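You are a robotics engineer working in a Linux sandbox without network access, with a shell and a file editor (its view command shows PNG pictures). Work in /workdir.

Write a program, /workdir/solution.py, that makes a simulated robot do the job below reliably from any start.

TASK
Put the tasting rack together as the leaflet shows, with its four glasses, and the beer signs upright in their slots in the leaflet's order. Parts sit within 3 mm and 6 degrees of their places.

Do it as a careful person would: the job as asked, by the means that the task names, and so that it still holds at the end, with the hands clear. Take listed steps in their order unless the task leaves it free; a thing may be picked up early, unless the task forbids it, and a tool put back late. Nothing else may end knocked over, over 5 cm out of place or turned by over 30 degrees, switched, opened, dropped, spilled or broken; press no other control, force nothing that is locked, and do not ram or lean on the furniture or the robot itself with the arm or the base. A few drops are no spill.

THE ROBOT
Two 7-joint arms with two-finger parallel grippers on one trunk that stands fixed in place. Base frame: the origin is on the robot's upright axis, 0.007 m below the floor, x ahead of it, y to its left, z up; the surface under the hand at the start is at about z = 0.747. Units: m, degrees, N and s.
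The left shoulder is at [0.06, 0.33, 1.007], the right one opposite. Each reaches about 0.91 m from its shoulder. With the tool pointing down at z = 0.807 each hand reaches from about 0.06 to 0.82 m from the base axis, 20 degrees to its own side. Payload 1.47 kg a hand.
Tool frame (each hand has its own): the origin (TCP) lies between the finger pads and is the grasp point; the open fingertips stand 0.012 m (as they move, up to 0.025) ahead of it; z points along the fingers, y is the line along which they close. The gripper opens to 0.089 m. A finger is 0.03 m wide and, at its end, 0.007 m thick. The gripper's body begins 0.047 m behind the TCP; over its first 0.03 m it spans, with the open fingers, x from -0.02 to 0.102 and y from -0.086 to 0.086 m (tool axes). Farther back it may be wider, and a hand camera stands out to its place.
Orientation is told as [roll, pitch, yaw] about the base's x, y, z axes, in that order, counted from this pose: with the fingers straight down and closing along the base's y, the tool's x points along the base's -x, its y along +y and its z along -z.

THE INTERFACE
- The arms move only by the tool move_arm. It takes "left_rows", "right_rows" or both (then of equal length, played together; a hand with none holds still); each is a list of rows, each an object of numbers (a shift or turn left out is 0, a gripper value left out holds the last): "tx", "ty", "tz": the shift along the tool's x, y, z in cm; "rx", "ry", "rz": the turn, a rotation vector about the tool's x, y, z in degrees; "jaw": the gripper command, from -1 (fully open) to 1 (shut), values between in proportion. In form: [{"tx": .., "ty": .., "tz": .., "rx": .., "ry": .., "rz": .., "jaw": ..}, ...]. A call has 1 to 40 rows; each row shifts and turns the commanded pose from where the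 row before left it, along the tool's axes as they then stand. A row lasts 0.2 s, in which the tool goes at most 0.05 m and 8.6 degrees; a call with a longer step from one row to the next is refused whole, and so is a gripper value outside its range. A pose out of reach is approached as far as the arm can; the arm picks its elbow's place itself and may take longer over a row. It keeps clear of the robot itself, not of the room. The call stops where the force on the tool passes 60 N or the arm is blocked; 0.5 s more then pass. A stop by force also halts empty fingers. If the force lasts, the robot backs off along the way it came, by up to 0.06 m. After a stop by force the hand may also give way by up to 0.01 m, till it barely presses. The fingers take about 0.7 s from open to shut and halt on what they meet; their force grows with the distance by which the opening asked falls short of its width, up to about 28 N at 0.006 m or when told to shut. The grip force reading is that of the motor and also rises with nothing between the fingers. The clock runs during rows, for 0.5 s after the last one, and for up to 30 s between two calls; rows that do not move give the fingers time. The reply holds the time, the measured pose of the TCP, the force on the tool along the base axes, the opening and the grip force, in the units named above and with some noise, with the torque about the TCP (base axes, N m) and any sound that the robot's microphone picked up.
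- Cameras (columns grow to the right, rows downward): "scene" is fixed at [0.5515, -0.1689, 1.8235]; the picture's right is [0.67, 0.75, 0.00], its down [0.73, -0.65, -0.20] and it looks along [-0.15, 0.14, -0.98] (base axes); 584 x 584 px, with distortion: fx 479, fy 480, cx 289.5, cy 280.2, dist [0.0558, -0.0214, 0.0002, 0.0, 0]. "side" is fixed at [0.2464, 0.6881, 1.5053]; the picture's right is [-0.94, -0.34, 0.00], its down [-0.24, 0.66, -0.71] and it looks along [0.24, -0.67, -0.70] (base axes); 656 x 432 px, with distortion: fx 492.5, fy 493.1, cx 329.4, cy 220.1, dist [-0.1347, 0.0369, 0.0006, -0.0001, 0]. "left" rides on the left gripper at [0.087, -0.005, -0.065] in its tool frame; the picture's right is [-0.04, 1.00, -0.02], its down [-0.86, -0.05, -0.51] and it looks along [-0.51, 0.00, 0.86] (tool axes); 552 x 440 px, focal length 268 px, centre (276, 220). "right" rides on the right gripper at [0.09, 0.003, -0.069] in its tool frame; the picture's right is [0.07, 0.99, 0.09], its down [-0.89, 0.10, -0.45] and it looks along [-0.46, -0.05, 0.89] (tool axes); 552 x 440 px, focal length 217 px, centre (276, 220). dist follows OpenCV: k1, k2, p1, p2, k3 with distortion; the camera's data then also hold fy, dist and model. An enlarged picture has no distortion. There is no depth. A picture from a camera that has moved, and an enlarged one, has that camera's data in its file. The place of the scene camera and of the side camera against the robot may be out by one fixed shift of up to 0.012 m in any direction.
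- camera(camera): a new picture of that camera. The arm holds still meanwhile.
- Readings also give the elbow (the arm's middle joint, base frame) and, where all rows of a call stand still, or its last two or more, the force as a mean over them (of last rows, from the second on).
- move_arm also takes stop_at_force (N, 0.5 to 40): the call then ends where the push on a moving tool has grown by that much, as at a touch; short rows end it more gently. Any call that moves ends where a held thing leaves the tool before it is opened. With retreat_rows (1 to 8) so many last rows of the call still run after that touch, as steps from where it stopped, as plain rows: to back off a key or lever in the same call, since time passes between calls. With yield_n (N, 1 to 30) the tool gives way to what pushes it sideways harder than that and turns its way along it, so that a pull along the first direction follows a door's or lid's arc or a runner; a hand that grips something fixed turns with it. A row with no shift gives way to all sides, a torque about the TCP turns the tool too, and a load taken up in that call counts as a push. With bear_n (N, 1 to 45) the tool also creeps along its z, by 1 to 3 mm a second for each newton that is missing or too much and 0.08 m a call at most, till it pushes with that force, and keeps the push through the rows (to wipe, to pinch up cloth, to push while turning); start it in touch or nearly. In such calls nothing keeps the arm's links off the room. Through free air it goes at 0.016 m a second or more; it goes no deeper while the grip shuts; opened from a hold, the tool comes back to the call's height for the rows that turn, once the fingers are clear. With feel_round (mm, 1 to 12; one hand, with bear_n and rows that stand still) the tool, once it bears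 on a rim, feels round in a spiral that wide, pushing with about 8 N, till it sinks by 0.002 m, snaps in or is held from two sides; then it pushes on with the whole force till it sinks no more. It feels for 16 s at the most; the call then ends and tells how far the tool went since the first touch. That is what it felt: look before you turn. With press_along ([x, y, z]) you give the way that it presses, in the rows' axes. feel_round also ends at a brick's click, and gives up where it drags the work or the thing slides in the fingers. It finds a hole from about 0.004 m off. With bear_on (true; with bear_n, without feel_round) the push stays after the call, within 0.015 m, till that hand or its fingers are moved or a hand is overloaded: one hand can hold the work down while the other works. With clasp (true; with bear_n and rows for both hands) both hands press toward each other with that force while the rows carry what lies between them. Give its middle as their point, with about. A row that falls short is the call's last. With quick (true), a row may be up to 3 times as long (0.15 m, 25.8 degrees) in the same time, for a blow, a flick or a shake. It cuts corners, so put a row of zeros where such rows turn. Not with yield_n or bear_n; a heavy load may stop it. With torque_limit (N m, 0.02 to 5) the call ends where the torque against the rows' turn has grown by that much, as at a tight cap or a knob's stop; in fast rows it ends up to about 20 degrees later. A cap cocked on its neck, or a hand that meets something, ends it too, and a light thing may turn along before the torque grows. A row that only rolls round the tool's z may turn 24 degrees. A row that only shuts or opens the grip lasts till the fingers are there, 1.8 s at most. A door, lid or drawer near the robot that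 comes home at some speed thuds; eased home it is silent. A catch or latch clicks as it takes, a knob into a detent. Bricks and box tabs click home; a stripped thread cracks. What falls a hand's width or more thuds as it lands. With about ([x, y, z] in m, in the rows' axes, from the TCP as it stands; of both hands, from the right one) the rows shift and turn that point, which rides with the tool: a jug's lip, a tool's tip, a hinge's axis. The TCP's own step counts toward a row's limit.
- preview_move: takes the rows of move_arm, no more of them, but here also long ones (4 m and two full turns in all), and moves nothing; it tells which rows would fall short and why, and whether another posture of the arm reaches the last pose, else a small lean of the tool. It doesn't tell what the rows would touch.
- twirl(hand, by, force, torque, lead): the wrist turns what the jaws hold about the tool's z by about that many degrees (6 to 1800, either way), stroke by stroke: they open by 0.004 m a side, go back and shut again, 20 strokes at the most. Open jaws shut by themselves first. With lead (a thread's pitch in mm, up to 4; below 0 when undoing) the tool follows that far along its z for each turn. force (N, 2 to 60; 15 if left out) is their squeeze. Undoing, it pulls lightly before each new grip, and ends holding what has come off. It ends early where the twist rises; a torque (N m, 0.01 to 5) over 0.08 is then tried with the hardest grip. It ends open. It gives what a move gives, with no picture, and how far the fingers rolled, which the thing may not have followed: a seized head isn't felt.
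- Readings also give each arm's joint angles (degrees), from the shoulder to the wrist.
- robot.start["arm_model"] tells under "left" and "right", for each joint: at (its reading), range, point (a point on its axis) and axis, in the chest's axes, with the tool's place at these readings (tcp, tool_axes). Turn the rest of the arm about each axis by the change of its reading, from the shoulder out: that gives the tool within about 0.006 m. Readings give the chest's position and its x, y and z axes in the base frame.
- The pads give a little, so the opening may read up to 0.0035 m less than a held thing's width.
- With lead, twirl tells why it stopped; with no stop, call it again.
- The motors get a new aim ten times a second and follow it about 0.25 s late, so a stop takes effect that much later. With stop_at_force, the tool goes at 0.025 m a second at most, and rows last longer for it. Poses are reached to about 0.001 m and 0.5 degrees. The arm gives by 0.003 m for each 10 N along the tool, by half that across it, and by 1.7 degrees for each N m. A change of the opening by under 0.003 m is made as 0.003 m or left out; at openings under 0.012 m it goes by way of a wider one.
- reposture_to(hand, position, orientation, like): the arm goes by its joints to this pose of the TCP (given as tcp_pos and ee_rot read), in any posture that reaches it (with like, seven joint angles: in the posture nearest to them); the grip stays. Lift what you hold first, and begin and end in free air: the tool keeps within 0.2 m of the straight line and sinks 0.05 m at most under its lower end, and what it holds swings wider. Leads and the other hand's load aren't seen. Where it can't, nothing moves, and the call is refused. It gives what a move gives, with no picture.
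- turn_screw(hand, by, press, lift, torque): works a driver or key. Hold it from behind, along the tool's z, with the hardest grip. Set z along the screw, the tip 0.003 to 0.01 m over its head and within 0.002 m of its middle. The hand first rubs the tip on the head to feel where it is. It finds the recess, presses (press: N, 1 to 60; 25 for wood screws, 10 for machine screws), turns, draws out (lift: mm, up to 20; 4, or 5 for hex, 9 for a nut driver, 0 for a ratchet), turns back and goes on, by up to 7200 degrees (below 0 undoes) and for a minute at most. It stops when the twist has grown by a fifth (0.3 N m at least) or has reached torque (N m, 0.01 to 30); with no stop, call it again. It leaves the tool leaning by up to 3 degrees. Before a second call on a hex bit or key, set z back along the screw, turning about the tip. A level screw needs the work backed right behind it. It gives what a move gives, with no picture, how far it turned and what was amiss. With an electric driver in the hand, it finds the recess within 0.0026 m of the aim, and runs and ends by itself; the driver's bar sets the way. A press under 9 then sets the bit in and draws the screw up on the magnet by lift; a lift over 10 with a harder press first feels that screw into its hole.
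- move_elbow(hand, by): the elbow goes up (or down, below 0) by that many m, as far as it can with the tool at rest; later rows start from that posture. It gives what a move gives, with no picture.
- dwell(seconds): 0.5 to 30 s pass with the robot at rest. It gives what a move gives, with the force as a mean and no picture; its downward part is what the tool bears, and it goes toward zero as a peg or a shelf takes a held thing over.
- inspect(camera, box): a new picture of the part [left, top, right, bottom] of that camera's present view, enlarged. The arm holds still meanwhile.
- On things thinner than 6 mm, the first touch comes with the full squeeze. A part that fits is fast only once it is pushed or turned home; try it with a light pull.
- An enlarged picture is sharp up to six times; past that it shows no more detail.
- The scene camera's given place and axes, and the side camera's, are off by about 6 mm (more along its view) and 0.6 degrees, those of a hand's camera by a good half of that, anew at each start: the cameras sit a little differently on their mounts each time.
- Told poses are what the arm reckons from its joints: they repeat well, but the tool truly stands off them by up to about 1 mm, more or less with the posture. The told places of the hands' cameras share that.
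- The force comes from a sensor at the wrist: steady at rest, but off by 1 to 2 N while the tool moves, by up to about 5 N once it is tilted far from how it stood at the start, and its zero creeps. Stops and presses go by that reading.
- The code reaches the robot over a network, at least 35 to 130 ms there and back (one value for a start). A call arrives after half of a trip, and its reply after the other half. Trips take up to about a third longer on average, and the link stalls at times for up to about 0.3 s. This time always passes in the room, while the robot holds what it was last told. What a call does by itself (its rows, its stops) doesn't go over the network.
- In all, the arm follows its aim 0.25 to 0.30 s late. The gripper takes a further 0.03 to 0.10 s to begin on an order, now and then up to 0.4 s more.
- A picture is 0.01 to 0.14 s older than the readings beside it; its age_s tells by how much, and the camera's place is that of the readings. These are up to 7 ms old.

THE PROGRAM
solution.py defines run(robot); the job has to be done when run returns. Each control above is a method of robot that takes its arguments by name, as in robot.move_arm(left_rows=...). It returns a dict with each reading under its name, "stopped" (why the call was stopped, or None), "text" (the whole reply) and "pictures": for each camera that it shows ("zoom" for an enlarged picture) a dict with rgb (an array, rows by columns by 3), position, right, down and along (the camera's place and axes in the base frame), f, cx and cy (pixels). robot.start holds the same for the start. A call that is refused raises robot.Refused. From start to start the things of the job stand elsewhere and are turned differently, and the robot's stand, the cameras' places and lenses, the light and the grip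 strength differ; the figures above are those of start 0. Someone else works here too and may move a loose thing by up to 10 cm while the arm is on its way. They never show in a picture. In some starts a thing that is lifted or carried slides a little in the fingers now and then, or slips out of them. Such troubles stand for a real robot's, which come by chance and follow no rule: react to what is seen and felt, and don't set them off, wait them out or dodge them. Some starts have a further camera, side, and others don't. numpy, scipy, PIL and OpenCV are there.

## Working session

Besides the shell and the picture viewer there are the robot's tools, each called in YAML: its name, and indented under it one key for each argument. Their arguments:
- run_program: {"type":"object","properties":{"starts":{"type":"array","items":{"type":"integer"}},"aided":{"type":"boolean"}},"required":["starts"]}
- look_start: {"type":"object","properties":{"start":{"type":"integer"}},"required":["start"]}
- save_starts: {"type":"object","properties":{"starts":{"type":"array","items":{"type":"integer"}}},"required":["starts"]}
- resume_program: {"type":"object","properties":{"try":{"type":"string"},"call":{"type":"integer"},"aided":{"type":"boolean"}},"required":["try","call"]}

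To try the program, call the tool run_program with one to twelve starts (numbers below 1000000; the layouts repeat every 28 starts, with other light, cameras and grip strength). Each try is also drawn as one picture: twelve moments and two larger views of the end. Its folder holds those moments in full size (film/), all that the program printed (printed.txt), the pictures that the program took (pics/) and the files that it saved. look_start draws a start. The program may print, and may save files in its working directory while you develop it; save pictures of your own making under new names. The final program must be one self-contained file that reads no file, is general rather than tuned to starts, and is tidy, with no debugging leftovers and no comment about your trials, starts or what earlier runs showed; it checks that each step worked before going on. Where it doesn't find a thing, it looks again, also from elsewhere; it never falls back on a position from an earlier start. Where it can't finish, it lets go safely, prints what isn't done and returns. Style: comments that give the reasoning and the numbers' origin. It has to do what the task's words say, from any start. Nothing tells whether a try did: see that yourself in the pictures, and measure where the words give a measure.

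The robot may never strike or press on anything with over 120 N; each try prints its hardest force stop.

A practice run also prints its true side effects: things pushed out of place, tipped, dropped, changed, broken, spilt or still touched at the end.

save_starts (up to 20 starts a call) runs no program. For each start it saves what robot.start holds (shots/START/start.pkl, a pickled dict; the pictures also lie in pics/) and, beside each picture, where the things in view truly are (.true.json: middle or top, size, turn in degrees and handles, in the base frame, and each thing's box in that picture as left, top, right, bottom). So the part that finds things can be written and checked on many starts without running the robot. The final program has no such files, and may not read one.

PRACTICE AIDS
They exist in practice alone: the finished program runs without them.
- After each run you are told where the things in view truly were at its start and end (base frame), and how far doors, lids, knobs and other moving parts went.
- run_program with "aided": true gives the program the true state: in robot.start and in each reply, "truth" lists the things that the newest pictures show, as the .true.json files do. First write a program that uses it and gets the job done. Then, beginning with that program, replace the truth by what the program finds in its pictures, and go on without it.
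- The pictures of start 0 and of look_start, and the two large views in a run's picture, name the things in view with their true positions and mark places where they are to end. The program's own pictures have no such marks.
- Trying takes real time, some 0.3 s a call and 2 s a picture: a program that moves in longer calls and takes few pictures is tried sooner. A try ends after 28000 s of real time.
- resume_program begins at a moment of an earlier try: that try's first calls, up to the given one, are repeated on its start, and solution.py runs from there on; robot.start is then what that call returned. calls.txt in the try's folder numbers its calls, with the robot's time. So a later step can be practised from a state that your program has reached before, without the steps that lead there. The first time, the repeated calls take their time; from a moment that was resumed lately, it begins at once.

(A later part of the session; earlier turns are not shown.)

View /workdir/dev/m.png

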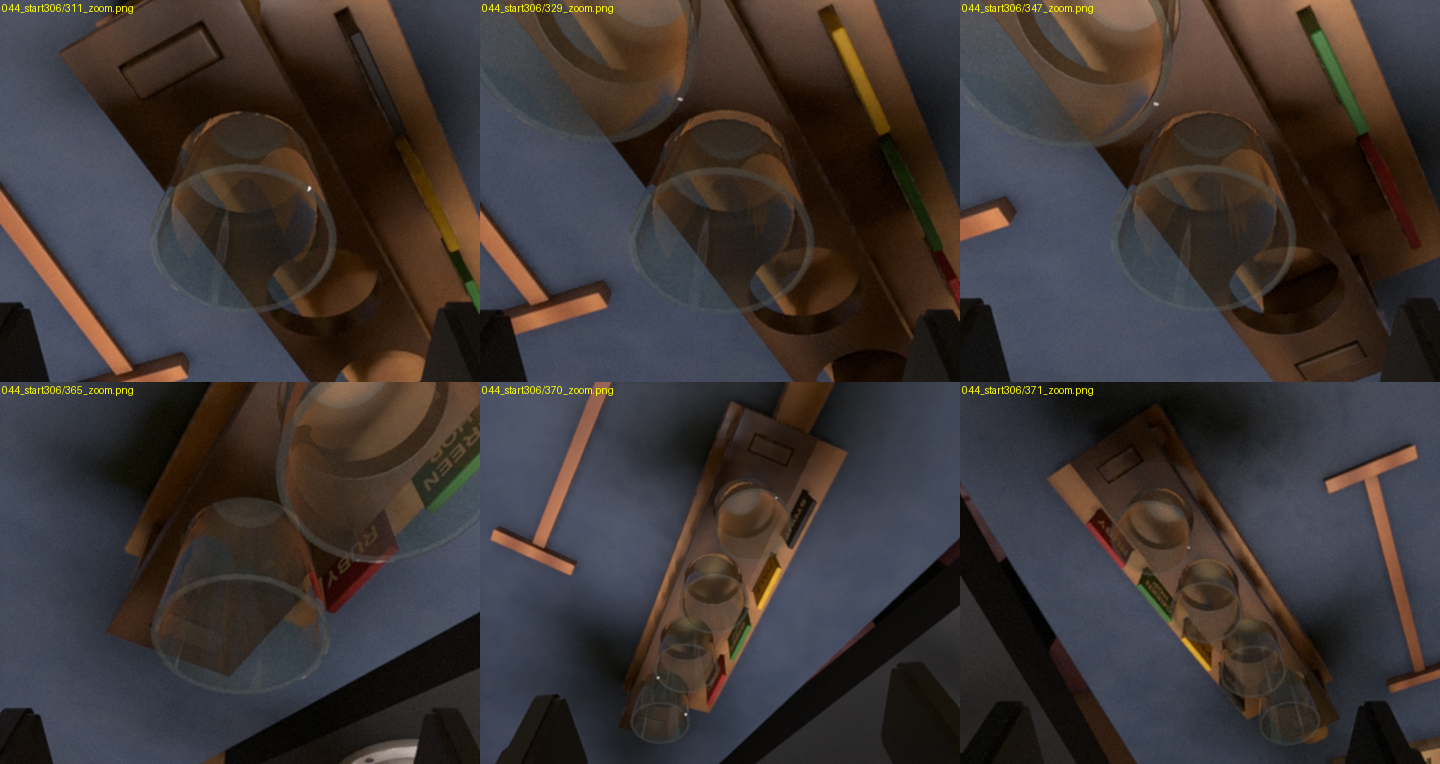

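```bash
cd /workdir && sed -n 1,420p src/l_job.py
```

```text
# ---------------------------------------------------------------------------
# The job
# ---------------------------------------------------------------------------

# A hole has 1.3 mm of play, so after two misses the aim is varied in such steps (mm): mostly along
# the pads, where the hand's own camera judges worst.
NUDGES = ((0, 0), (0, 0), (1.3, 0), (-1.3, 0), (0, 1), (0, -1), (2.5, 0), (-2.5, 0))
CLOSE = spread(0.6, 0.6, 0.5, 0.6, 0.6, 0.6)           # a part that is right where it is expected


class Assembler(Surveyor):
    def __init__(self, robot):
        super().__init__(robot)
        self.strayed = set()                            # the paddle or the block, once it was missed
        self.places = {}                                # where each part belongs

    # -- measuring ----------------------------------------------------------

    def close_ups(self, points, margin, holder):
        """Pictures of the points from the hands, nearest first, each lined up on the holder if there is one."""
        def distance(arm):
            return norm(self.rig.sight(arm.side).T[:3, 3] - points.mean(0))

        # A camera's aim is good to about 0.15 degrees: too little from afar, unless it can be lined up.
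        views = [self.rig.close_up(arm.side, points, margin) for arm in sorted(self.arms, key=distance)
                 if in_sight(self.rig.sight(arm.side), points) > 0.2 and distance(arm) < (0.8 if holder else 0.42)]
        if holder:
            self.follow_holder(views, holder)
        return views

    def line_up(self, views, holder, prior):
        """Fit the holder, and each picture's own small error. Returns how well the worst picture then agrees."""
        # The rail hides much of the paddle, but its own edges then tie the pictures together.
        # It has 1.3 mm of play each way.
        rails = {part: spread(1, 1, 0.3, 0.3, 0.1, 0.25) for part in self.carry_along(holder) if part is self.rail}
        views = shaded(views, [box for glass in self.glasses for box in glass.bulk()], -0.004)   # glass bends the view
        for view in views:
            view.wobble.T = np.eye(4)
        fit(views, [holder], {holder: prior}, self.known)
        self.carry_along(holder)
        for view in views:
            fit([view], [holder, *rails], {view.wobble: 3 * WOBBLE}, self.known)
        priors = {holder: spread(1.5, 1.5, 0, 0, 0, 0.4), **rails, **{view.wobble: WOBBLE for view in views}}
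        fit(views, [holder, *rails], priors, self.known, search=False)
        shares = [support([view], body, self.known) for view in views for body in (holder, *rails)]
        self.carry_along(holder)
        return min((share for share, count in shares if count >= 12), default=1.0)

    def follow_holder(self, views, holder):
        """Measure where the paddle or the block lies now: they are loose, and a touch may shift them."""
        def agreement(mm):
            holder.T = before
            return self.line_up(views, holder, spread(mm, mm, 0, 0, 0, mm / 3))

        before, results = holder.T, []
        for mm in (0.6, 3, 7):
            results.append((agreement(mm) - 0.01 * mm, mm))   # a larger shift has to fit clearly better
            if results[-1][0] > 0.7:
                return
        if agreement(best_of(results)[1]) < 0.5:
            holder.T = before
            self.carry_along(holder)
            self.strayed.add(holder)
            raise Mishap(f"the {holder.name} is not where it was")

    def measure(self, views, part, *loose):
        expected = part.T
        score = self.settle(views, part, expected, np.minimum(loose[0], CLOSE), *loose)
        if score < 0.45 or norm(part.T[:3, 3] - expected[:3, 3]) > 0.04:
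            part.T = expected
            raise Mishap(f"the {part.name} is not where it should be")

    # -- handling -----------------------------------------------------------

    def over(self, tool, part):
        """The pose above a hold, in the plane of the pads, at which the hand can open fully."""
        way = unit(Z - tool[2, 1] * tool[:3, 1])
        points, boxes = skin(hand_boxes(tool, OPEN) + finger_boxes(tool, OPEN / 2)), self.obstacles(part)
        heights = np.arange(0.045, 0.12, 0.012)
        return frame(way * next((h for h in heights if clearance(points + h * way, boxes) > 0.004), heights[-1])) @ tool

    def pick(self, arm, part, grasp):
        self.travel(arm, self.over(part.T @ grasp.T, part), OPEN)
        views = self.close_ups(part.corners(), 0.04, part.seat and part.seat.holder)
        self.measure(views, part, part.doubt())
        goal = part.T @ grasp.T
        above = self.over(goal, part)
        self.go(arm, straight(arm.command, above, 0.005) + [above] * 3, grasp.width + 2 * grasp.room)
        if grasp.low and abs(part.T[2, 1]) > 0.99:
            # A flat part is only a few mm thick, so the surface is felt for. The tips advance as they close.
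            touched = arm.follow(straight(above, shift(z=-0.007) @ goal, 0.003), stop_at_force=3)
            advance = (fingertip(grasp.width) - fingertip(arm.width)) * -goal[2, 2]
            blocked = arm.tool[2, 3] > goal[2, 3] + 0.006   # the corners of leaning fingers touch up to 4 mm early
            self.go(arm, [shift(z=advance + 0.0006) @ arm.tool if touched else goal])
        else:
            blocked = arm.follow(straight(above, goal, 0.004), stop_at_force=6) and arm.tool[2, 3] > goal[2, 3] + 0.003
        if blocked:
            raise Mishap(f"the fingers met something on their way to the {part.name}")
        self.go(arm, [arm.command] * 3, 0.0)
        if not -0.005 < arm.width - grasp.width < 0.005 or arm.width < 0.0012:
            raise Mishap(f"the fingers closed to {arm.width / MM:.0f} mm on the {part.name}")
        arm.load, arm.in_hand, part.seat = part, inverse(arm.tool) @ part.T, None
        goal = arm.command
        if arm.follow(straight(goal, shift(z=part.DEPTH * self.size.mm / 2 + 0.014) @ goal, 0.005), stop_at_force=20):
            arm.follow([arm.command] * 3, 0.0)          # a stop also halts fingers that have lost their hold
            if arm.load:
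                arm.follow(straight(arm.command, goal, 0.003), stop_at_force=20)
            arm.load = None
            raise Mishap(f"the {part.name} did not come up")

    def aim(self, arm, part, seat):
        """Measure the held part against its hole, and bring it over that. Returns the tool's pose at the seat."""
        for _ in range(3):
            views = self.close_ups(np.r_[part.corners(), part.corners(seat.T)], 0.025, seat.holder)
            # Between the pads it can only slide in their plane and swing about the closing line.
            closing = np.abs(arm.in_hand[1, :3])
            slid = spread(*(4 - 3.4 * closing), *(0.8 + 5 * closing))
            self.measure(views, part, slid, 2.5 * slid)
            arm.in_hand = inverse(arm.tool) @ part.T
            home = seat.T @ inverse(arm.in_hand)
            if norm(home[:2, 3] - arm.tool[:2, 3]) < 0.004 and norm(six_of(inverse(home) @ arm.tool)[3:]) < 3 * DEG:
                break
            hover = part.hovering(home)
            self.go(arm, straight(arm.command, hover, 0.004) + [hover])
        return home

    def insert(self, arm, part, seat):
        """Lower the part into its hole. It needs no push, so at any touch it is lifted and aimed anew."""
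        self.travel(arm, shift(z=0.01) @ part.hovering(seat.T) @ inverse(arm.in_hand))   # it may slide down on the way
        # The hand's own camera looks along its pads, so a view across them adds the most.
        self.watch(arm.other, part.with_hole(seat), [arm.command], along=arm.command[:3, 1], inertia=1.5)
        entries = 0
        for along, across in NUDGES:
            home = self.aim(arm, part, seat)
            home = frame((along * np.cross(home[:3, 1], Z) + across * home[:3, 1]) * MM) @ home
            hover = part.hovering(home)
            self.go(arm, straight(arm.command, hover, 0.004) + [hover])
            arm.follow(straight(hover, shift(z=-0.0015) @ home, 0.002), stop_at_force=5)
            if not arm.load:
                raise Mishap(f"the {part.name} slipped out of the fingers")
            missing, depth = part.T[2, 3] - seat.T[2, 3], part.DEPTH * self.size.mm
            if missing < min(0.3 * depth, 0.005):       # the hole guides it from there
                return
            self.go(arm, straight(arm.command, hover, 0.005))
            entries += missing < 0.5 * depth
            if entries == 2:                            # the aim was right twice, so the hold is what is wrong
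                break
        raise Mishap(f"the {part.name} does not go in")

    def lower(self, arm, distance):
        """Lower the hand till what it holds touches."""
        arm.follow(straight(arm.command, shift(z=-distance) @ arm.command, 0.003), stop_at_force=3)

    def put(self, arm, part, seat):
        if seat.holder:
            self.insert(arm, part, seat)
        else:
            self.travel(arm, shift(z=0.025) @ seat.T @ inverse(arm.in_hand))
            self.lower(arm, 0.032)
        self.let_go(arm, part)

    def let_go(self, arm, part):
        """Open a little, as neighbours may stand close, rise, and open fully."""
        arm.load = None
        self.go(arm, [arm.command] * 3, arm.width + 2 * LET_GO + 0.002)
        self.go(arm, straight(arm.command, shift(z=0.01) @ self.over(arm.command, part), 0.01))
        self.go(arm, [arm.command] * 3, OPEN)

    def inspect(self, part, seat):
        self.measure(self.close_ups(part.corners(), 0.025, seat.holder), part, spread(1.5, 1.5, 2, 2, 2, 2))
        if seat.holder and part.sits_in(seat):
            part.seat = Seat(part.T, seat.holder)

    def bring(self, part, leg):
        _, arm, grasp, part.T, seat = leg
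        origin = part.seat or Seat(part.T)
        take, arrival = self.over(part.T @ grasp.T, part), part.hovering(seat.T) @ grasp.T
        # The way across may be low, or 0.2 m high to clear the glasses.
        high = [self.raised(arm, pose, self.table_z + 0.2) for pose in (take, arrival)]
        busy = arm.sweep(arm.command, take) + arm.sweep(*high) + arm.sweep(take, arrival)
        self.watch(arm.other, part.with_hole(seat), busy, along=arrival[:3, 1])
        self.pick(arm, part, grasp)
        try:
            self.put(arm, part, seat)
        finally:
            # A part that could not be fitted goes back: into its slot, or else just onto that place.
            for back in (origin, Seat(origin.T)):
                with contextlib.suppress(Mishap):
                    if arm.load:
                        self.put(arm, part, back)
        self.inspect(part, seat)

    def slide(self, part, arm, tool, way):
        """Draw a lying part along under the fingertips, which grip it better than the wood under it does."""
        self.travel(arm, tool @ DRAWN_BACK, 0.0)
        if not arm.follow(straight(arm.command, tool, 0.005), stop_at_force=5):
            self.lower(arm, 0.012)
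        if 0.0015 < tool[2, 3] - arm.tool[2, 3] < 0.0085:   # else the touch was on something other than the part
            pressed = shift(z=-0.0025) @ arm.command    # up to 1 mm of that is lost, the rest makes about 5 N
            arm.follow([pressed] * 2 + straight(pressed, frame(way) @ pressed, 0.003), stop_at_force=15)
            part.T = shift(*(arm.tool - pressed)[:2, 3]) @ part.T
        self.go(arm, straight(arm.command, arm.command @ DRAWN_BACK, 0.01))
        self.go(arm, [arm.command] * 3, OPEN)
        self.close_ups(part.corners(), 0.08, self.paddle)   # the rack may have been drawn along

    def free_hands(self):
        """Set down whatever is still held, and get the fingers out from among the things."""
        for arm in self.arms:
            part = arm.load
            if part:
                self.lower(arm, part.corners()[:, 2].min() - self.table_z + 0.01)
            if arm.width < OPEN - 0.003:
                with contextlib.suppress(Mishap):
                    self.let_go(arm, part)

    def install(self, part, seat, lost=False):
        """Bring a part into its seat; returns whether it sits there. After a mishap the things are found anew."""
        failures, origin, patience = collections.Counter(), part.T, 12
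        while patience > 0:
            leg, waste = None, 5                        # where nothing was moved, another round finds little new
            try:
                for holder in list(self.strayed):
                    self.find_again(holder)
                if lost:
                    self.locate(part, [origin, seat.T])
                    lost = False
                if part.evidence < 1.0:
                    self.find_top(part)
                if part.sits_in(seat):
                    part.seat = Seat(part.T, seat.holder)
                    return True
                planner, origin = Planner(self, part, failures), part.T
                leg = planner.first_leg(seat)
                if leg:
                    waste = 1
                    self.bring(part, leg)
                else:
                    stroke = planner.stroke()
                    waste, lost = 1, True
                    self.slide(part, *stroke)
            except Mishap as mishap:
                print(f"Looking again: {mishap}.")
                self.free_hands()
                lost, stuck = True, isinstance(mishap, Impasse)
                if stuck:
                    self.stand_back()
                if leg:                                 # one mishap with a hold may be chance, several are not
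                    blame = 4.0 if stuck else 0.3 + failures[leg.arm, leg.grasp.kind]
                    failures.update({(leg.arm, leg.grasp.kind): blame, leg.arm: blame / 3})
            patience -= waste
        return False

    def dig_out(self, sign):
        """Take the rail off for a sign that it hides or hems in. The sign waits in the block till the rail is back."""
        slot = next(seat for seat in Planner(self, sign).empty_holes() if seat.holder is self.block)
        if self.install(self.rail, Planner(self, self.rail).spare_spot()):
            self.install(sign, slot, lost=True)
        self.install_all([(self.rail, self.places[self.rail])])
        return self.install(sign, self.places[sign], lost=not sign.seat)

    def install_all(self, places):
        """One of the leaflet's steps. A part that can't be got at is tried again when the others are out of its way."""
        places = dict(places)
        self.places.update(places)
        for part, seat in [place for place in places.items() if not self.install(*place)]:
            if not (self.install(part, seat, lost=True) or part in self.signs and self.dig_out(part)):
                raise Mishap(f"the {part.name} could not be fitted")

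    def find_again(self, holder):
        views = [self.look_round(at_height(holder.T[:2, 3], self.table_z)), self.rig.picture("scene")]
        self.search(holder.name, lambda newest: self.find_holder(newest, holder), views)
        self.strayed.remove(holder)
        # What has shifted the paddle may also have raised the rail, unless glasses weigh that down.
        if self.rail in self.carry_along(holder) and not any(glass.seat for glass in self.glasses):
            self.install(self.rail, self.places[self.rail], lost=True)

    # -- the leaflet's steps ------------------------------------------------

    def assemble(self):
        """Uprights, rail, signs, glasses. Far places come first, so that near ones can serve as stops."""
        paddle = self.paddle

        def far_first(places):
            return sorted(places, key=lambda place: -norm(place[1].T[:3, 3] - self.block.T[:3, 3]))

        mortises = [Seat(paddle.at(x, RACK_Y, 0, 90), paddle) for x in (-MORTISE_X, MORTISE_X)]
        self.install_all(far_first(zip(self.uprights, mortises)))
        first, second = (upright.at(z=UPRIGHT[2] + RAIL[2])[:3, 3] for upright in self.uprights)
        across, on_rest = flat((first + second) / 2, np.arctan2(*(second - first)[1::-1])), self.rail.T[:3, 3]
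        self.install_all([(self.rail, Seat(across, paddle))])
        self.map_rest([self.look_round(on_rest), self.rig.picture("scene")], on_rest)   # all of it shows now
        self.install_all(far_first(zip(self.signs, [Seat(paddle.at(x, SLOT_Y), paddle) for x in STATIONS])))
        # A glass is aimed at its place on the paddle. Its taper then centres the rail, which has a little play.
        self.install_all(zip(self.glasses, [Seat(paddle.at(x, RACK_Y), paddle) for x in STATIONS]))

    def seems_in_place(self, views, part):
        """Whether the pictures still show a part as it was put. What is out of their sight was checked then."""
        expected = part.T
        share, count = support(views, part, self.known)
        confirmed = count < 12 or share > 0.55 or self.settle(views, part, expected, CLOSE) > 0.6
        part.T = expected
        return confirmed

    def review(self):
        """Draw both hands well back and look the rack over; whatever is not seen in its place is seen to."""
        for arm in self.arms:
            self.watch(arm, self.paddle.corners()[:8], [arm.other.command], stands=HIGH_STANDS)
        views = self.close_ups(np.concatenate([part.corners() for part in self.parts]), 0.02, self.paddle)
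        # The rail hides the uprights, but it could not be in its place without them.
        amiss = [part for part in (self.rail, *self.signs, *self.glasses) if not self.seems_in_place(views, part)]
        for part in amiss:
            self.install(part, self.places[part], lost=True)
        return not amiss

    def unfinished(self):
        return [part.name for part in self.parts
                if not (part.seat and part in self.places and part.sits_in(self.places[part]))]


def run(robot):
    job = Assembler(robot)
    try:
        job.survey()
        job.assemble()
        if not job.review():
            job.review()
    except (Mishap, robot.Refused) as mishap:
        print(f"Giving up: {mishap}.")
        job.free_hands()
        job.stand_back()
    finally:
        job.free_hands()
    missing = job.unfinished()
    print(f"Not in place: {', '.join(missing)}." if missing else "The rack is complete.")
```

```bash
cd /workdir && python3 -c "
from PIL import Image, ImageEnhance
i=Image.open('runs/044_start306/pics/370_zoom.png').convert('RGB');w,h=i.size
c=i.crop((int(w*.42),int(h*.22),int(w*.78),int(h*.88))).resize((int(w*.36*4),int(h*.66*4)),Image.LANCZOS).rotate(118,expand=True,resample=Image.BICUBIC)
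W,H=c.size;c=c.crop((0,H//2-160,W,H//2+160)).resize((W,640))
ImageEnhance.Brightness(c).enhance(2).save('dev/m.png')"
```

```text
(no output)
```

View /workdir/dev/m.png

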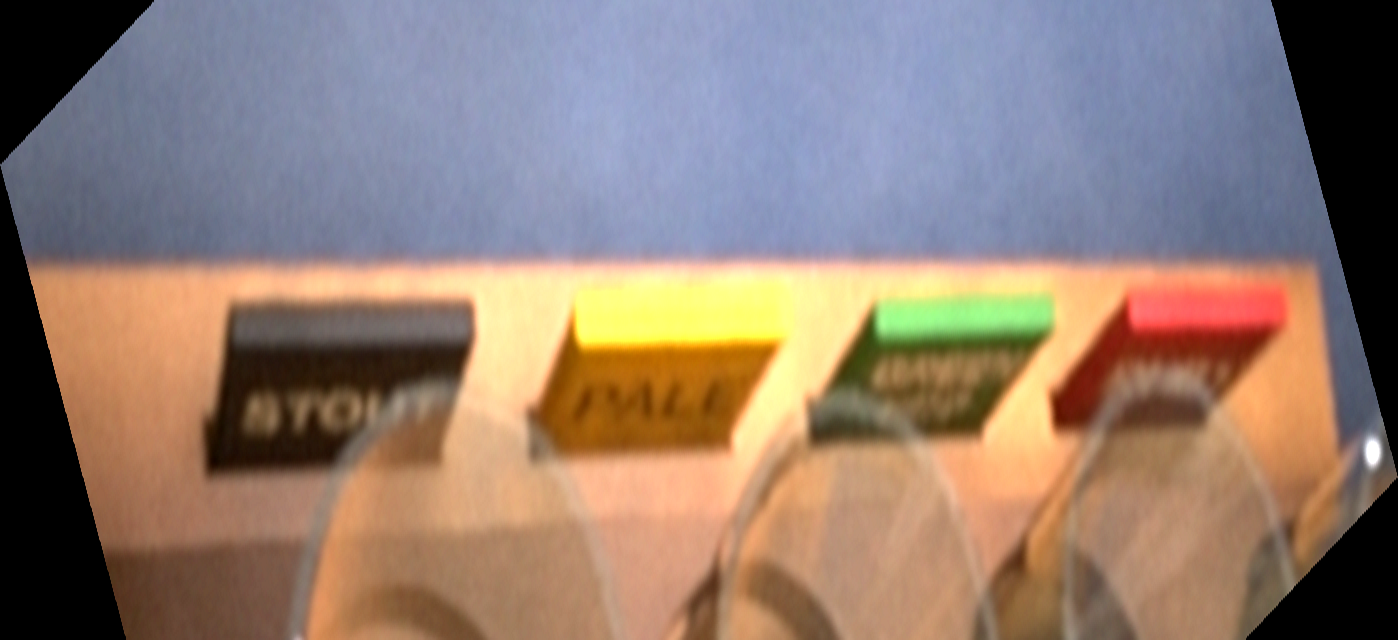

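```bash
cd /workdir && cat src/j_survey.py
```

```text
# ---------------------------------------------------------------------------
# Getting to know the table
# ---------------------------------------------------------------------------

HAND_MOUNT = spread(3, 3, 5, 0.4, 0.4, 0.4)            # the cameras' errors, as the manual gives them
SCENE_MOUNT = spread(8, 8, 14, 0.6, 0.6, 0.6)
WOBBLE = spread(0.4, 0.4, 0.4, 0.06, 0.06, 0.06)       # the true tool against the told one
# Where the table is looked over, in shares of its half depth and half width.
LOOKOUTS = ((0, 0.5), (0, -0.4), (0, 0.05), (-0.5, 0.65), (0.4, -0.6), (0.5, 0.6), (-0.5, -0.6), (-0.6, -0.05))


class Surveyor(Mover):
    """Finds the things, and gauges the cameras on the paddle."""

    def __init__(self, robot):
        super().__init__(robot)
        self.size = Size(SIZE_ABOUT)
        self.leaflet = Body("leaflet", leaflet_shape(), Size())
        self.paddle = Body("paddle", paddle_shape(), self.size)
        self.block = Body("block", block_shape(), self.size)
        self.rest = Body("rest", Shape(), Size())
        self.rail = Rail(self.size)
        self.uprights = [Upright(self.size) for _ in range(2)]
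        self.signs = [Sign(self.size) for _ in STATIONS]
        self.glasses = [Glass(self.size) for _ in STATIONS]
        for part, (x, y, degrees) in zip(self.uprights + self.signs, STOCK):
            part.seat = Seat(self.block.at(x, y, 0, degrees), self.block)
        self.gauged = []                                # the pictures in which the cameras are gauged
        self.examined = []                              # the spots at which a lost part was looked for

    @property
    def parts(self):
        return [*self.uprights, self.rail, *self.signs, *self.glasses]

    def carry_along(self, holder):
        """Put what sits in the block or on the paddle where that now is. Returns these parts."""
        riders = [part for part in self.parts if part.seat and part.seat.holder is holder]
        for part in riders:
            part.T = part.seat.T
        return riders

    # -- the cameras --------------------------------------------------------

    def gauge(self, view):
        """Add a picture of the paddle to those from which the cameras' true places are worked out."""
        fit([view], [self.paddle], {view.wobble: spread(7, 7, 9, 0.5, 0.5, 0.6)})
        share, count = support([view], self.paddle)
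        if share < 0.55 or count < 15:
            view.wobble.T = np.eye(4)
            return False
        self.gauged.append(view)
        priors = {self.paddle: spread(8, 8, 6, 0, 0, 2), self.size: 0.03}
        priors.update({mount: SCENE_MOUNT if camera == "scene" else HAND_MOUNT
                       for camera, mount in self.rig.mounts.items()})
        priors.update({seen.wobble: WOBBLE for seen in self.gauged})
        fit(self.gauged, [self.paddle], priors, search=False)
        self.table_z = self.paddle.T[2, 3] - BOARD[2] * self.size.mm
        return True

    def find_furniture(self, views):
        self.leaflet.T, self.leaflet.size.mm = leaflet_guess(views, self.table_z)
        self.table = table_box(shaded(views, self.leaflet.solids()), self.table_z)

    def sighting(self, view, guess):
        """The paddle as one picture shows it: how well its edges match, the picture, the paddle."""
        seen = Body("paddle", self.paddle.shape, Size(self.size.mm), guess)
        fit([view], [seen], {seen: spread(12, 8, 0, 0, 0, 2), seen.size: 0.05})
        share, count = support([view], seen)
        return share * count / (count + 15), view, seen

    def first_look(self, views):
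        """Find the paddle while the cameras still disagree, so in each picture by itself."""
        for error in [*self.rig.mounts.values(), *(view.wobble for view in views)]:
            error.T = np.eye(4)
        self.table_z, self.size.mm, self.known, self.gauged = TABLE_ABOUT, SIZE_ABOUT, [self.leaflet], []
        self.find_furniture(views)
        guesses = self.wood_guesses(views, self.paddle, BOARD[2])
        # Any wood matches about a third of the edges.
        sightings = max(([self.sighting(view, guess) for view in views] for guess in guesses),
                        key=lambda found: sum(max(score - 0.33, 0) ** 2 for score, _, _ in found))
        score, _, seen = best_of(sightings)
        if score < 0.62:
            return False
        self.paddle.T, self.size.mm = seen.T, seen.size.mm
        self.known.append(self.paddle)
        for score, view, seen in sightings:
            if score > 0.62:
                offset = inverse(view.told) @ seen.T
                offset[:3, 3] *= self.size.mm / seen.size.mm   # a larger paddle looks the same from farther off
                view.wobble.T = inverse(view.T) @ self.paddle.T @ inverse(offset)
                self.gauge(view)
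        return bool(self.gauged)

    def gauge_pose(self, arm, spin, outward, sideways):
        """A pose that looks at the paddle with about this turn and these tilts of the hand (degrees)."""
        samples = np.random.default_rng(0).uniform((-150, 5, 0.25, -30, 0.2), (150, 40, 0.36, 30, 1.1), (300, 5))
        options = []
        for along, slant, distance, twist, share in samples:
            aim = self.paddle.at(along)[:3, 3]
            ahead = flat((0, 0, 0), arm.bearing(aim))
            tool = tool_pose(aim, yaw_of(ahead) + arm.outward * (spin + twist) * DEG,
                             apply(ahead, (sideways, -outward, 0)) * share * DEG)
            eye = distance * np.array([np.sin(slant * DEG), 0, -np.cos(slant * DEG)])
            tool = tool @ frame(eye - self.rig.brackets[arm.side][:3, 3])
            # The glasses are not known yet, so the fingers stay well above their height.
            if tool[2, 3] > self.table_z + 0.18 and tool[0, 3] > 0.25:
                options.append((tool, abs(along) / 150 + abs(twist) / 60 - 2 * share))
        for tool, _ in cheapest_first(options, lambda option: option[1] + self.strain(arm, option[0])):
            if clearance(skin(hand_boxes(tool, OPEN)), self.obstacles()) > 0.045 and self.route(arm, tool):
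                return tool
        return None

    def gauge_cameras(self):
        """Look at the paddle from all round: turns reveal a camera's offset across the tool, tilts along it.

        Returns whether the pictures agree, which they don't if the paddle was moved meanwhile.
        """
        missed = 0
        for arm in self.arms:
            poses = [(80, 0, 25), (150, 30, 0), (220, -15, 0), (290, 0, -25)]
            for pose in poses[::1 if arm.joints[6] < 0 else -1]:
                tool = self.gauge_pose(arm, *pose)
                if tool is not None:
                    self.travel(arm, tool)
                    missed += not self.gauge(self.rig.close_up(arm.side, self.paddle.corners()[:8], 0.01))
        return missed < 2 and all(norm(view.wobble.T[:3, 3]) < 0.002 and support([view], self.paddle)[0] > 0.45
                                  for view in self.gauged)

    # -- looking ------------------------------------------------------------

    def face(self, arm, spot, radius, stands=LOW_STANDS):
        """Turn a hand's camera on a circle on the table."""
        self.watch(arm, ring(spot, radius), [arm.other.command], need=10, stands=stands)

    def nearer_arm(self, spot):
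        return min(self.arms, key=lambda arm: norm(spot - arm.shoulder))

    def look_round(self, spot):
        arm = self.nearer_arm(spot)
        self.face(arm, spot, 0.22, HIGH_STANDS)
        return self.rig.picture(arm.side)

    def pictures_of(self, points, margin):
        return [self.rig.close_up(camera, points, margin) for camera in Rig.CAMERAS
                if in_sight(self.rig.sight(camera), points) > 0.5]

    def look_closely(self, points, margin, along=0 * Z, inertia=2.0):
        near = self.nearer_arm(points.mean(0))
        self.watch(near, points, [near.other.command], along=along, inertia=inertia)
        self.watch(near.other, points, [near.command], inertia=inertia)
        return self.pictures_of(points, margin)

    def look_over(self, lookout):
        return self.look_round(apply(self.table[0], self.table[1] * (*lookout, 0)))

    def search(self, name, find, views):
        """Try `find` on the pictures, and add new ones from elsewhere till it succeeds."""
        lookouts = list(LOOKOUTS[2:] + LOOKOUTS[:2])
        while not find(views[-6:]):
            if not lookouts:
                raise Mishap(f"the {name} cannot be found")
            views += [self.look_over(lookouts.pop(0)), self.look_over(lookouts.pop(0)), self.rig.picture("scene")]

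    def settle(self, views, body, guess, *priors):
        """Fit a body from a guess, with each of the ever looser priors; a looser one has to fit clearly better.

        Returns the share of its edges that is confirmed, less if few are in sight.
        """
        def fitted(start, prior, handicap):
            body.T = start
            fit(views, [body], {body: prior * body.SEEN}, self.others(body))
            share, count = support(views, body, self.others(body))
            return share * count / (count + 6) - handicap, body.T

        score, T = best_of(fitted(guess, prior, 0.08 * looseness) for looseness, prior in enumerate(priors))
        rivals = [fitted(T @ shift(x * body.size.mm), priors[-1], 0.06) for x in body.REPEATS]
        score, body.T = best_of([(score, T), *rivals])
        return score

    def wood_guesses(self, views, body, height):
        z = self.table_z + height * self.size.mm
        wood = wood_map(shaded(views, solids_of(self.known)), z, self.table)
        return [guess for _, guess in stamp_guesses(wood, body, z, 360 if body is self.paddle else 180)]

    def find_holder(self, views, holder):
        """Find the block or the paddle. Their holes, and what stands in these, tell which way round they lie."""
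        bodies = [holder, *self.carry_along(holder)]
        self.known = self.others(*bodies)
        results = []
        for guess in self.wood_guesses(views, holder, BLOCK[2]):
            self.settle(views, holder, guess, spread(10, 10, 0, 0, 0, 3))
            for holder.T in (holder.T, holder.at(degrees=180)):
                self.carry_along(holder)
                shares = [support(views, body, bodies)[0] for body in bodies]
                results.append(((shares[0] + np.mean(shares)) / 2, holder.T))
        score, holder.T = best_of(results)
        self.carry_along(holder)
        self.known += bodies
        return score > 0.55

    def rail_guesses(self, views):
        """It lies on a rest as thick as itself, or beside that, or aslant on it."""
        return self.wood_guesses(views, self.rail, 1.7 * RAIL[2])[:2]

    def map_rest(self, views, middle):
        """Whatever further wood shows round the rail's first place is its rest, which the fingers must spare."""
        z = self.table_z + RAIL[2] * MM
        wood = wood_map(shaded(views, solids_of(self.known)), z, self.table)
        cells = at_height(GROUND[::2, ::2][wood[::2, ::2] > 0.3], z)
        half = np.array([CELL / MM, CELL / MM, RAIL[2] / 2])
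        boxes = [(cell / MM - Z * half, half) for cell in cells if norm(cell - middle) < 0.24]
        self.rest.shape.keep_out = self.rest.shape.patterned = boxes
        self.known = [*self.others(self.rest), self.rest]

    def bare_table(self, points, *without):
        """Where on the table nothing is known to stand."""
        points = at_height(points[..., :2], self.table_z + 0.01)
        free = box_distance(points, self.table) < -0.01
        for box in self.obstacles(*without):
            free &= box_distance(points, box) > 0.012
        return free

    def glass_guesses(self, views, count):
        """The frames of up to so many glasses that are not known, standing anywhere on the table."""
        probe, middle = Glass(self.size), at_height(self.table[0][:2, 3], self.table_z)
        guesses = scan_guesses(shaded(views, self.leaflet.solids()), probe, middle, norm(self.table[1][:2]),
                               lambda places: self.bare_table(places, self.rest), count + 4)
        results = [(self.settle(views, probe, guess, spread(3, 3, 0, 0, 0, 0)) + match, probe.T)
                   for match, guess in guesses]
        return [T for score, T in distinct(results, count, 0.045) if score > 0.9]

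    def find_glasses(self, views):
        missing = [glass for glass in self.glasses if glass not in self.known]
        for glass, glass.T in zip(missing, self.glass_guesses(views, len(missing))):
            self.known.append(glass)
        return all(glass in self.known for glass in self.glasses)

    # -- parts that are not where they were ---------------------------------

    def busy_spots(self, views, part, middle, radius, apart):
        """Where something unknown shows round `middle`, on the table or on one of the boards; the likeliest first."""
        fields = [strange_edges(view, self.known) for view in views]
        extent = part.extent()
        near = (norm(GROUND - middle[:2]) < radius) & (box_distance(at_height(GROUND, self.table_z), self.table) < 0)
        surfaces, bare = [], near
        for board in {self.paddle, self.block, self.rail} & set(self.known):
            box = board.solids()[0]
            outside = box_distance(at_height(GROUND, box[0][2, 3]), (box[0], box[1] + Z))
            surfaces.append((board.T[2, 3], near & (outside < 0.005)))
            bare = bare & ((outside > -0.015) | (board is self.rail))
        spots = []
        for z, there in [(self.table_z, bare), *surfaces]:
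            if there.any():
                busy = busy_map(views, fields, z + extent.min() / 2 + 0.005, np.median(extent) / 2) * there
                spots += [(busy[peak], shift(*GROUND[peak], z)) for peak in peaks(busy, 8)]
        return [spot[:3, 3] for _, spot in distinct(spots, 12, apart)]

    def resting_guesses(self, views, part, middle):
        """The frames in which the part fits enlarged pictures of a spot fairly well; the best first."""
        fields = [strange_edges(view, self.known) for view in views]
        guesses = [guess for spot in self.busy_spots(views, part, middle, 0.04, 0.015)[:2]
                   for guess in tumbled_guesses(views, fields, part, spot)]
        results = [(self.confirm(views, part, guess), part.T) for _, guess in distinct(guesses, 5, 0.004, 10 * DEG)]
        return [T for score, T in distinct(results, 2, 0.004) if score > 0.6]

    def confirm(self, views, part, guess):
        """Fit a part from a guess, and line the pictures up on it. Returns the share of its edges that they show."""
        views = [copy.copy(view) for view in views]
        for view in views:
            view.wobble = Error()
        self.settle(views, part, guess, part.loose(1.5), part.loose(5))
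        # The scene camera was gauged in pictures that were not enlarged, so it is known less well.
        priors = {view.wobble: WOBBLE * (3 if view.mount is self.rig.mounts["scene"] else 1.5) for view in views}
        fit(views, [part], {part: part.loose(0.8) * part.SEEN, **priors}, self.known)
        share, count = support(views, part, self.known)
        return share * count / (count + 6) * self.plausible(part)

    def plausible(self, part):
        """Whether a part can be where a fit has put it: neither inside something nor the same as another part."""
        middle, extent = part.corners().mean(0), part.extent()
        core = middle + np.outer((-0.2, 0, 0.2), part.T[:3, 2]) * extent[2]
        return (middle[2] > self.table_z
                and clearance(core, self.obstacles(self.rail, self.rest)) > max(extent.min() / 2 - 0.01, 0)
                and all(norm(middle - body.corners().mean(0)) > 0.012 for body in self.known if body.name == part.name))

    def find_part(self, part, guesses):
        """Check the guesses in enlarged pictures. One that is in doubt gets a second look, from elsewhere."""
        for guess in guesses:
            score = self.confirm(self.look_closely(part.corners(guess), 0.03), part, guess)
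            if 0.55 < score <= part.PROOF:
                views = self.look_closely(part.corners(), 0.03, along=2 * part.T[:3, 1], inertia=-3.0)
                score = self.confirm(views, part, part.T)
            if score > part.PROOF:
                part.T = part.alike()[0]
                self.known.append(part)
                return True
        return False

    def find_fallen(self, views, part, middle, radius):
        """Look for a part round `middle`. No spot is examined more than twice."""
        if (part is self.rail and self.find_part(part, self.rail_guesses(views))
                or part in self.glasses and self.find_part(part, self.glass_guesses(views, 1))):
            return True
        spots = [spot for spot in self.busy_spots(views, part, middle, radius, 0.035)
                 if sum(norm(spot - other) < 0.025 for other in self.examined) < 2]
        for spot in spots[:3]:
            self.examined.append(spot)
            close = self.look_closely(ring(spot + 0.01 * Z, part.extent().max() / 2), 0.035)
            if self.find_part(part, self.resting_guesses(close, part, spot)):
                part.evidence = 0.0 if part in self.signs else np.inf
                return True
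        return False

    def locate(self, part, likely=()):
        """Find a part anew: where it was, all round there, where else it is likely to be, all over the table."""
        middle, part.seat = at_height(part.T[:2, 3], self.table_z), None
        self.known, self.examined = self.others(part), []
        if self.find_part(part, [part.T] + [T for T in likely if norm(T[:2, 3] - middle[:2]) < 0.03]):
            return
        near = self.nearer_arm(middle)
        for radius in (0.14, 0.26):                     # it may have been moved by 10 cm, or bounced farther
            for arm in (near, near.other):
                self.face(arm, middle, radius)
            if self.find_fallen(self.pictures_of(middle[None], radius + 0.03), part, middle, radius):
                return
        if not self.find_part(part, likely):
            self.search(part.name, lambda views: views and self.find_fallen(views[-3:], part, middle, np.inf), [])

    def find_top(self, sign):
        """A fallen sign is nearly square and looks the same either way up, but for its lettering.

        What the pictures show of that adds up from look to look; one good picture adds more than 1.
        """
        box, half = sign.solids()[0]
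        faces = apply(box, half * list(itertools.product((-0.7, 0, 0.7), (-0.87, 0.87), (-0.45, 0, 0.45))))
        near = self.nearer_arm(faces.mean(0))
        for arm in (near, near.other):
            self.watch(arm, faces, [arm.other.command], need=20, along=box[:3, 1])
        views, results = self.pictures_of(sign.corners(), 0.015), []
        for guess, evidence in ((sign.T, sign.evidence), (sign.T @ sign.about_middle(90 * Y), 0.0)):
            score = self.settle(views, sign, guess, sign.loose(1))
            evidence += sum(lettering_height(view, sign, self.others(sign)) for view in views)
            results.append((score + abs(evidence), abs(evidence), sign.T @ sign.about_middle(180 * Y * (evidence < 0))))
        _, sign.evidence, sign.T = best_of(results)
        sign.seat = sign.seat and Seat(sign.T, sign.seat.holder)

    # -- the leaflet --------------------------------------------------------

    def read_leaflet(self, camera, approach):
        """The colours of the signs in the drawing of the finished rack, from the handle on, or None."""
        panel = np.array([self.leaflet.at(x, y, 1)[:3, 3] for x in np.linspace(*PANEL[0], 8)[1:-1]
                          for y in np.linspace(*PANEL[1], 6)[1:-1]])
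        if approach:
            arm = self.rig.arms[camera]
            self.watch(arm, panel, [arm.other.command], need=10, inertia=-3.0)
        if in_sight(self.rig.sight(camera), panel) < 0.9:
            return None
        return drawn_signs(self.rig.close_up(camera, panel, 0.04), self.leaflet)

    def sign_colours(self, stands):
        """The four signs' colours in one picture, or None."""
        tops = np.array([sign.at(x, 0, 40)[:3, 3] for sign in self.signs for x in (-20, 20)])
        arm = self.nearer_arm(tops.mean(0))
        self.watch(arm, tops, [arm.other.command], need=10, stands=stands)
        view = self.rig.close_up(arm.side, tops, 0.05)
        self.settle([view], self.block, self.block.T, spread(2, 2, 0, 0, 0, 1))
        self.carry_along(self.block)
        if min(self.settle([view], sign, sign.T, spread(0.7, 0.7, 0, 3, 0, 1.5)) for sign in self.signs) < 0.4:
            return None
        colours = [top_colour(view, sign, self.known) for sign in self.signs]
        return None if any(colour is None for colour in colours) else np.array(colours)

    def order_signs(self):
        """Sort the signs as drawn. The best pairing does not depend on a camera's colour cast or gain."""
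        readers = [("scene", False), ("left", False), ("right", False), ("left", True), ("right", True)]
        for reader, stands in zip(2 * readers, itertools.cycle((LOW_STANDS, HIGH_STANDS))):
            drawn = self.read_leaflet(*reader)
            if drawn is None:
                continue
            seen = self.sign_colours(stands)
            if seen is None:
                self.find_stock([self.rig.picture(camera) for camera in Rig.CAMERAS])
                continue
            likeness = tints(drawn) @ tints(seen).T
            (first, order), (second, _) = sorted(((likeness[range(4), order].sum(), order)
                                                  for order in itertools.permutations(range(4))), reverse=True)[:2]
            if first > 0.88 and first - second > 0.1:   # 1 for a perfect match
                self.signs = [self.signs[k] for k in order]
                return
        raise Mishap("the signs cannot be matched with the leaflet")

    def find_stock(self, views):
        """Find the block, and any upright or sign that is not in its slot there."""
        self.search("block", lambda newest: self.find_holder(newest, self.block), views)
        for part in self.carry_along(self.block):
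            share, count = support(views[-6:], part, self.known)
            if share < 0.3 and count > 10:
                self.locate(part)

    def gauge_scene(self, views):
        """The arms may have hidden the paddle from the scene camera so far. The last picture is that camera's."""
        self.gauge(views[-1])
        return any(view.mount is views[-1].mount for view in self.gauged)

    def survey(self):
        views = list(self.rig.first.values())
        for arm in self.arms:
            self.untwist(arm)
        for _ in range(3):
            self.search("paddle", self.first_look, views)
            agreed = self.gauge_cameras()
            views = (views if agreed else []) + [*map(self.look_over, LOOKOUTS[:2]), self.rig.picture("scene")]
            if agreed:
                break
        self.search("paddle", self.gauge_scene, views)
        self.find_furniture(views[-6:])
        self.find_stock(views)
        self.search("rail", lambda newest: self.find_part(self.rail, self.rail_guesses(newest)), views)
        self.map_rest(views[-6:], self.rail.T[:3, 3])
        self.search("fourth glass", self.find_glasses, views)
        self.order_signs()
```

```bash
cd /workdir && grep -n -i -E "trial|\bstarts?\b|\bruns?\b|debug|truth|earlier|open\(|pickle|TODO|sleep|dwell" solution.py; grep -n "print(" solution.py
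```

```text
426:        """For 12 directions of the normal: toward 1 on a sharp edge that runs so, else toward 0."""
444:        start = apply(back, points)
445:        way = apply(back, eye) - start + 1e-12
447:        low, high = (-inner - start) / way, (inner - start) / way
685:    Link lengths are those of robot.start["arm_model"]. The arm's bulk is a chain of balls.
705:            # The forearm's axis runs 13 degrees above the line from the wrist to the elbow.
964:    """How much the pictures agree that something lies at the level z. Edges must cross: glare runs one way only."""
979:    """An edge field in which each edge reaches so many pixels further. Lettering runs every way, and counts less."""
1119:def straight(start, goal, step):
1120:    """Poses from after `start` up to `goal`, at most `step` apart."""
1121:    change = six_of(inverse(start) @ goal)
1123:    return [start @ nudge(change * k / count) for k in range(1, count + 1)]
1128:        start = robot.start
1129:        self.robot, self.side, self.model = robot, side, start["arm_model"][side]
1130:        self.chest = frame(start["chest position"], np.transpose(start["chest axes"]))
1133:        self.read(start)
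1164:    def sweep(self, start, goal, bow=0.0):
1169:        first, last = self.coordinates(start), self.coordinates(goal)
1268:    """Both arms, and the cameras that every start has."""
1277:        self.first = {camera: View(robot.start["pictures"][camera], self.mounts[camera], screens=self.screens(camera))
1377:        start = arm.command
1392:            up, over = (self.raised(arm, T, min(start[2, 3], goal[2, 3]) + rise) for T in (start, goal))
1397:            postures = [Posture(arm.shoulder, pose) for pose in (start, goal, up, *across)]
1401:                    and climb_is_free(start, up) and climb_is_free(goal, over)):
1402:                return ([] if up is start else arm.sweep(start, up)) + across + (
1911:        def fitted(start, prior, handicap):
1912:            body.T = start
2682:def run(robot):
2604:                print(f"Looking again: {mishap}.")
2690:        print(f"Giving up: {mishap}.")
2696:    print(f"Not in place: {', '.join(missing)}." if missing else "The rack is complete.")
```

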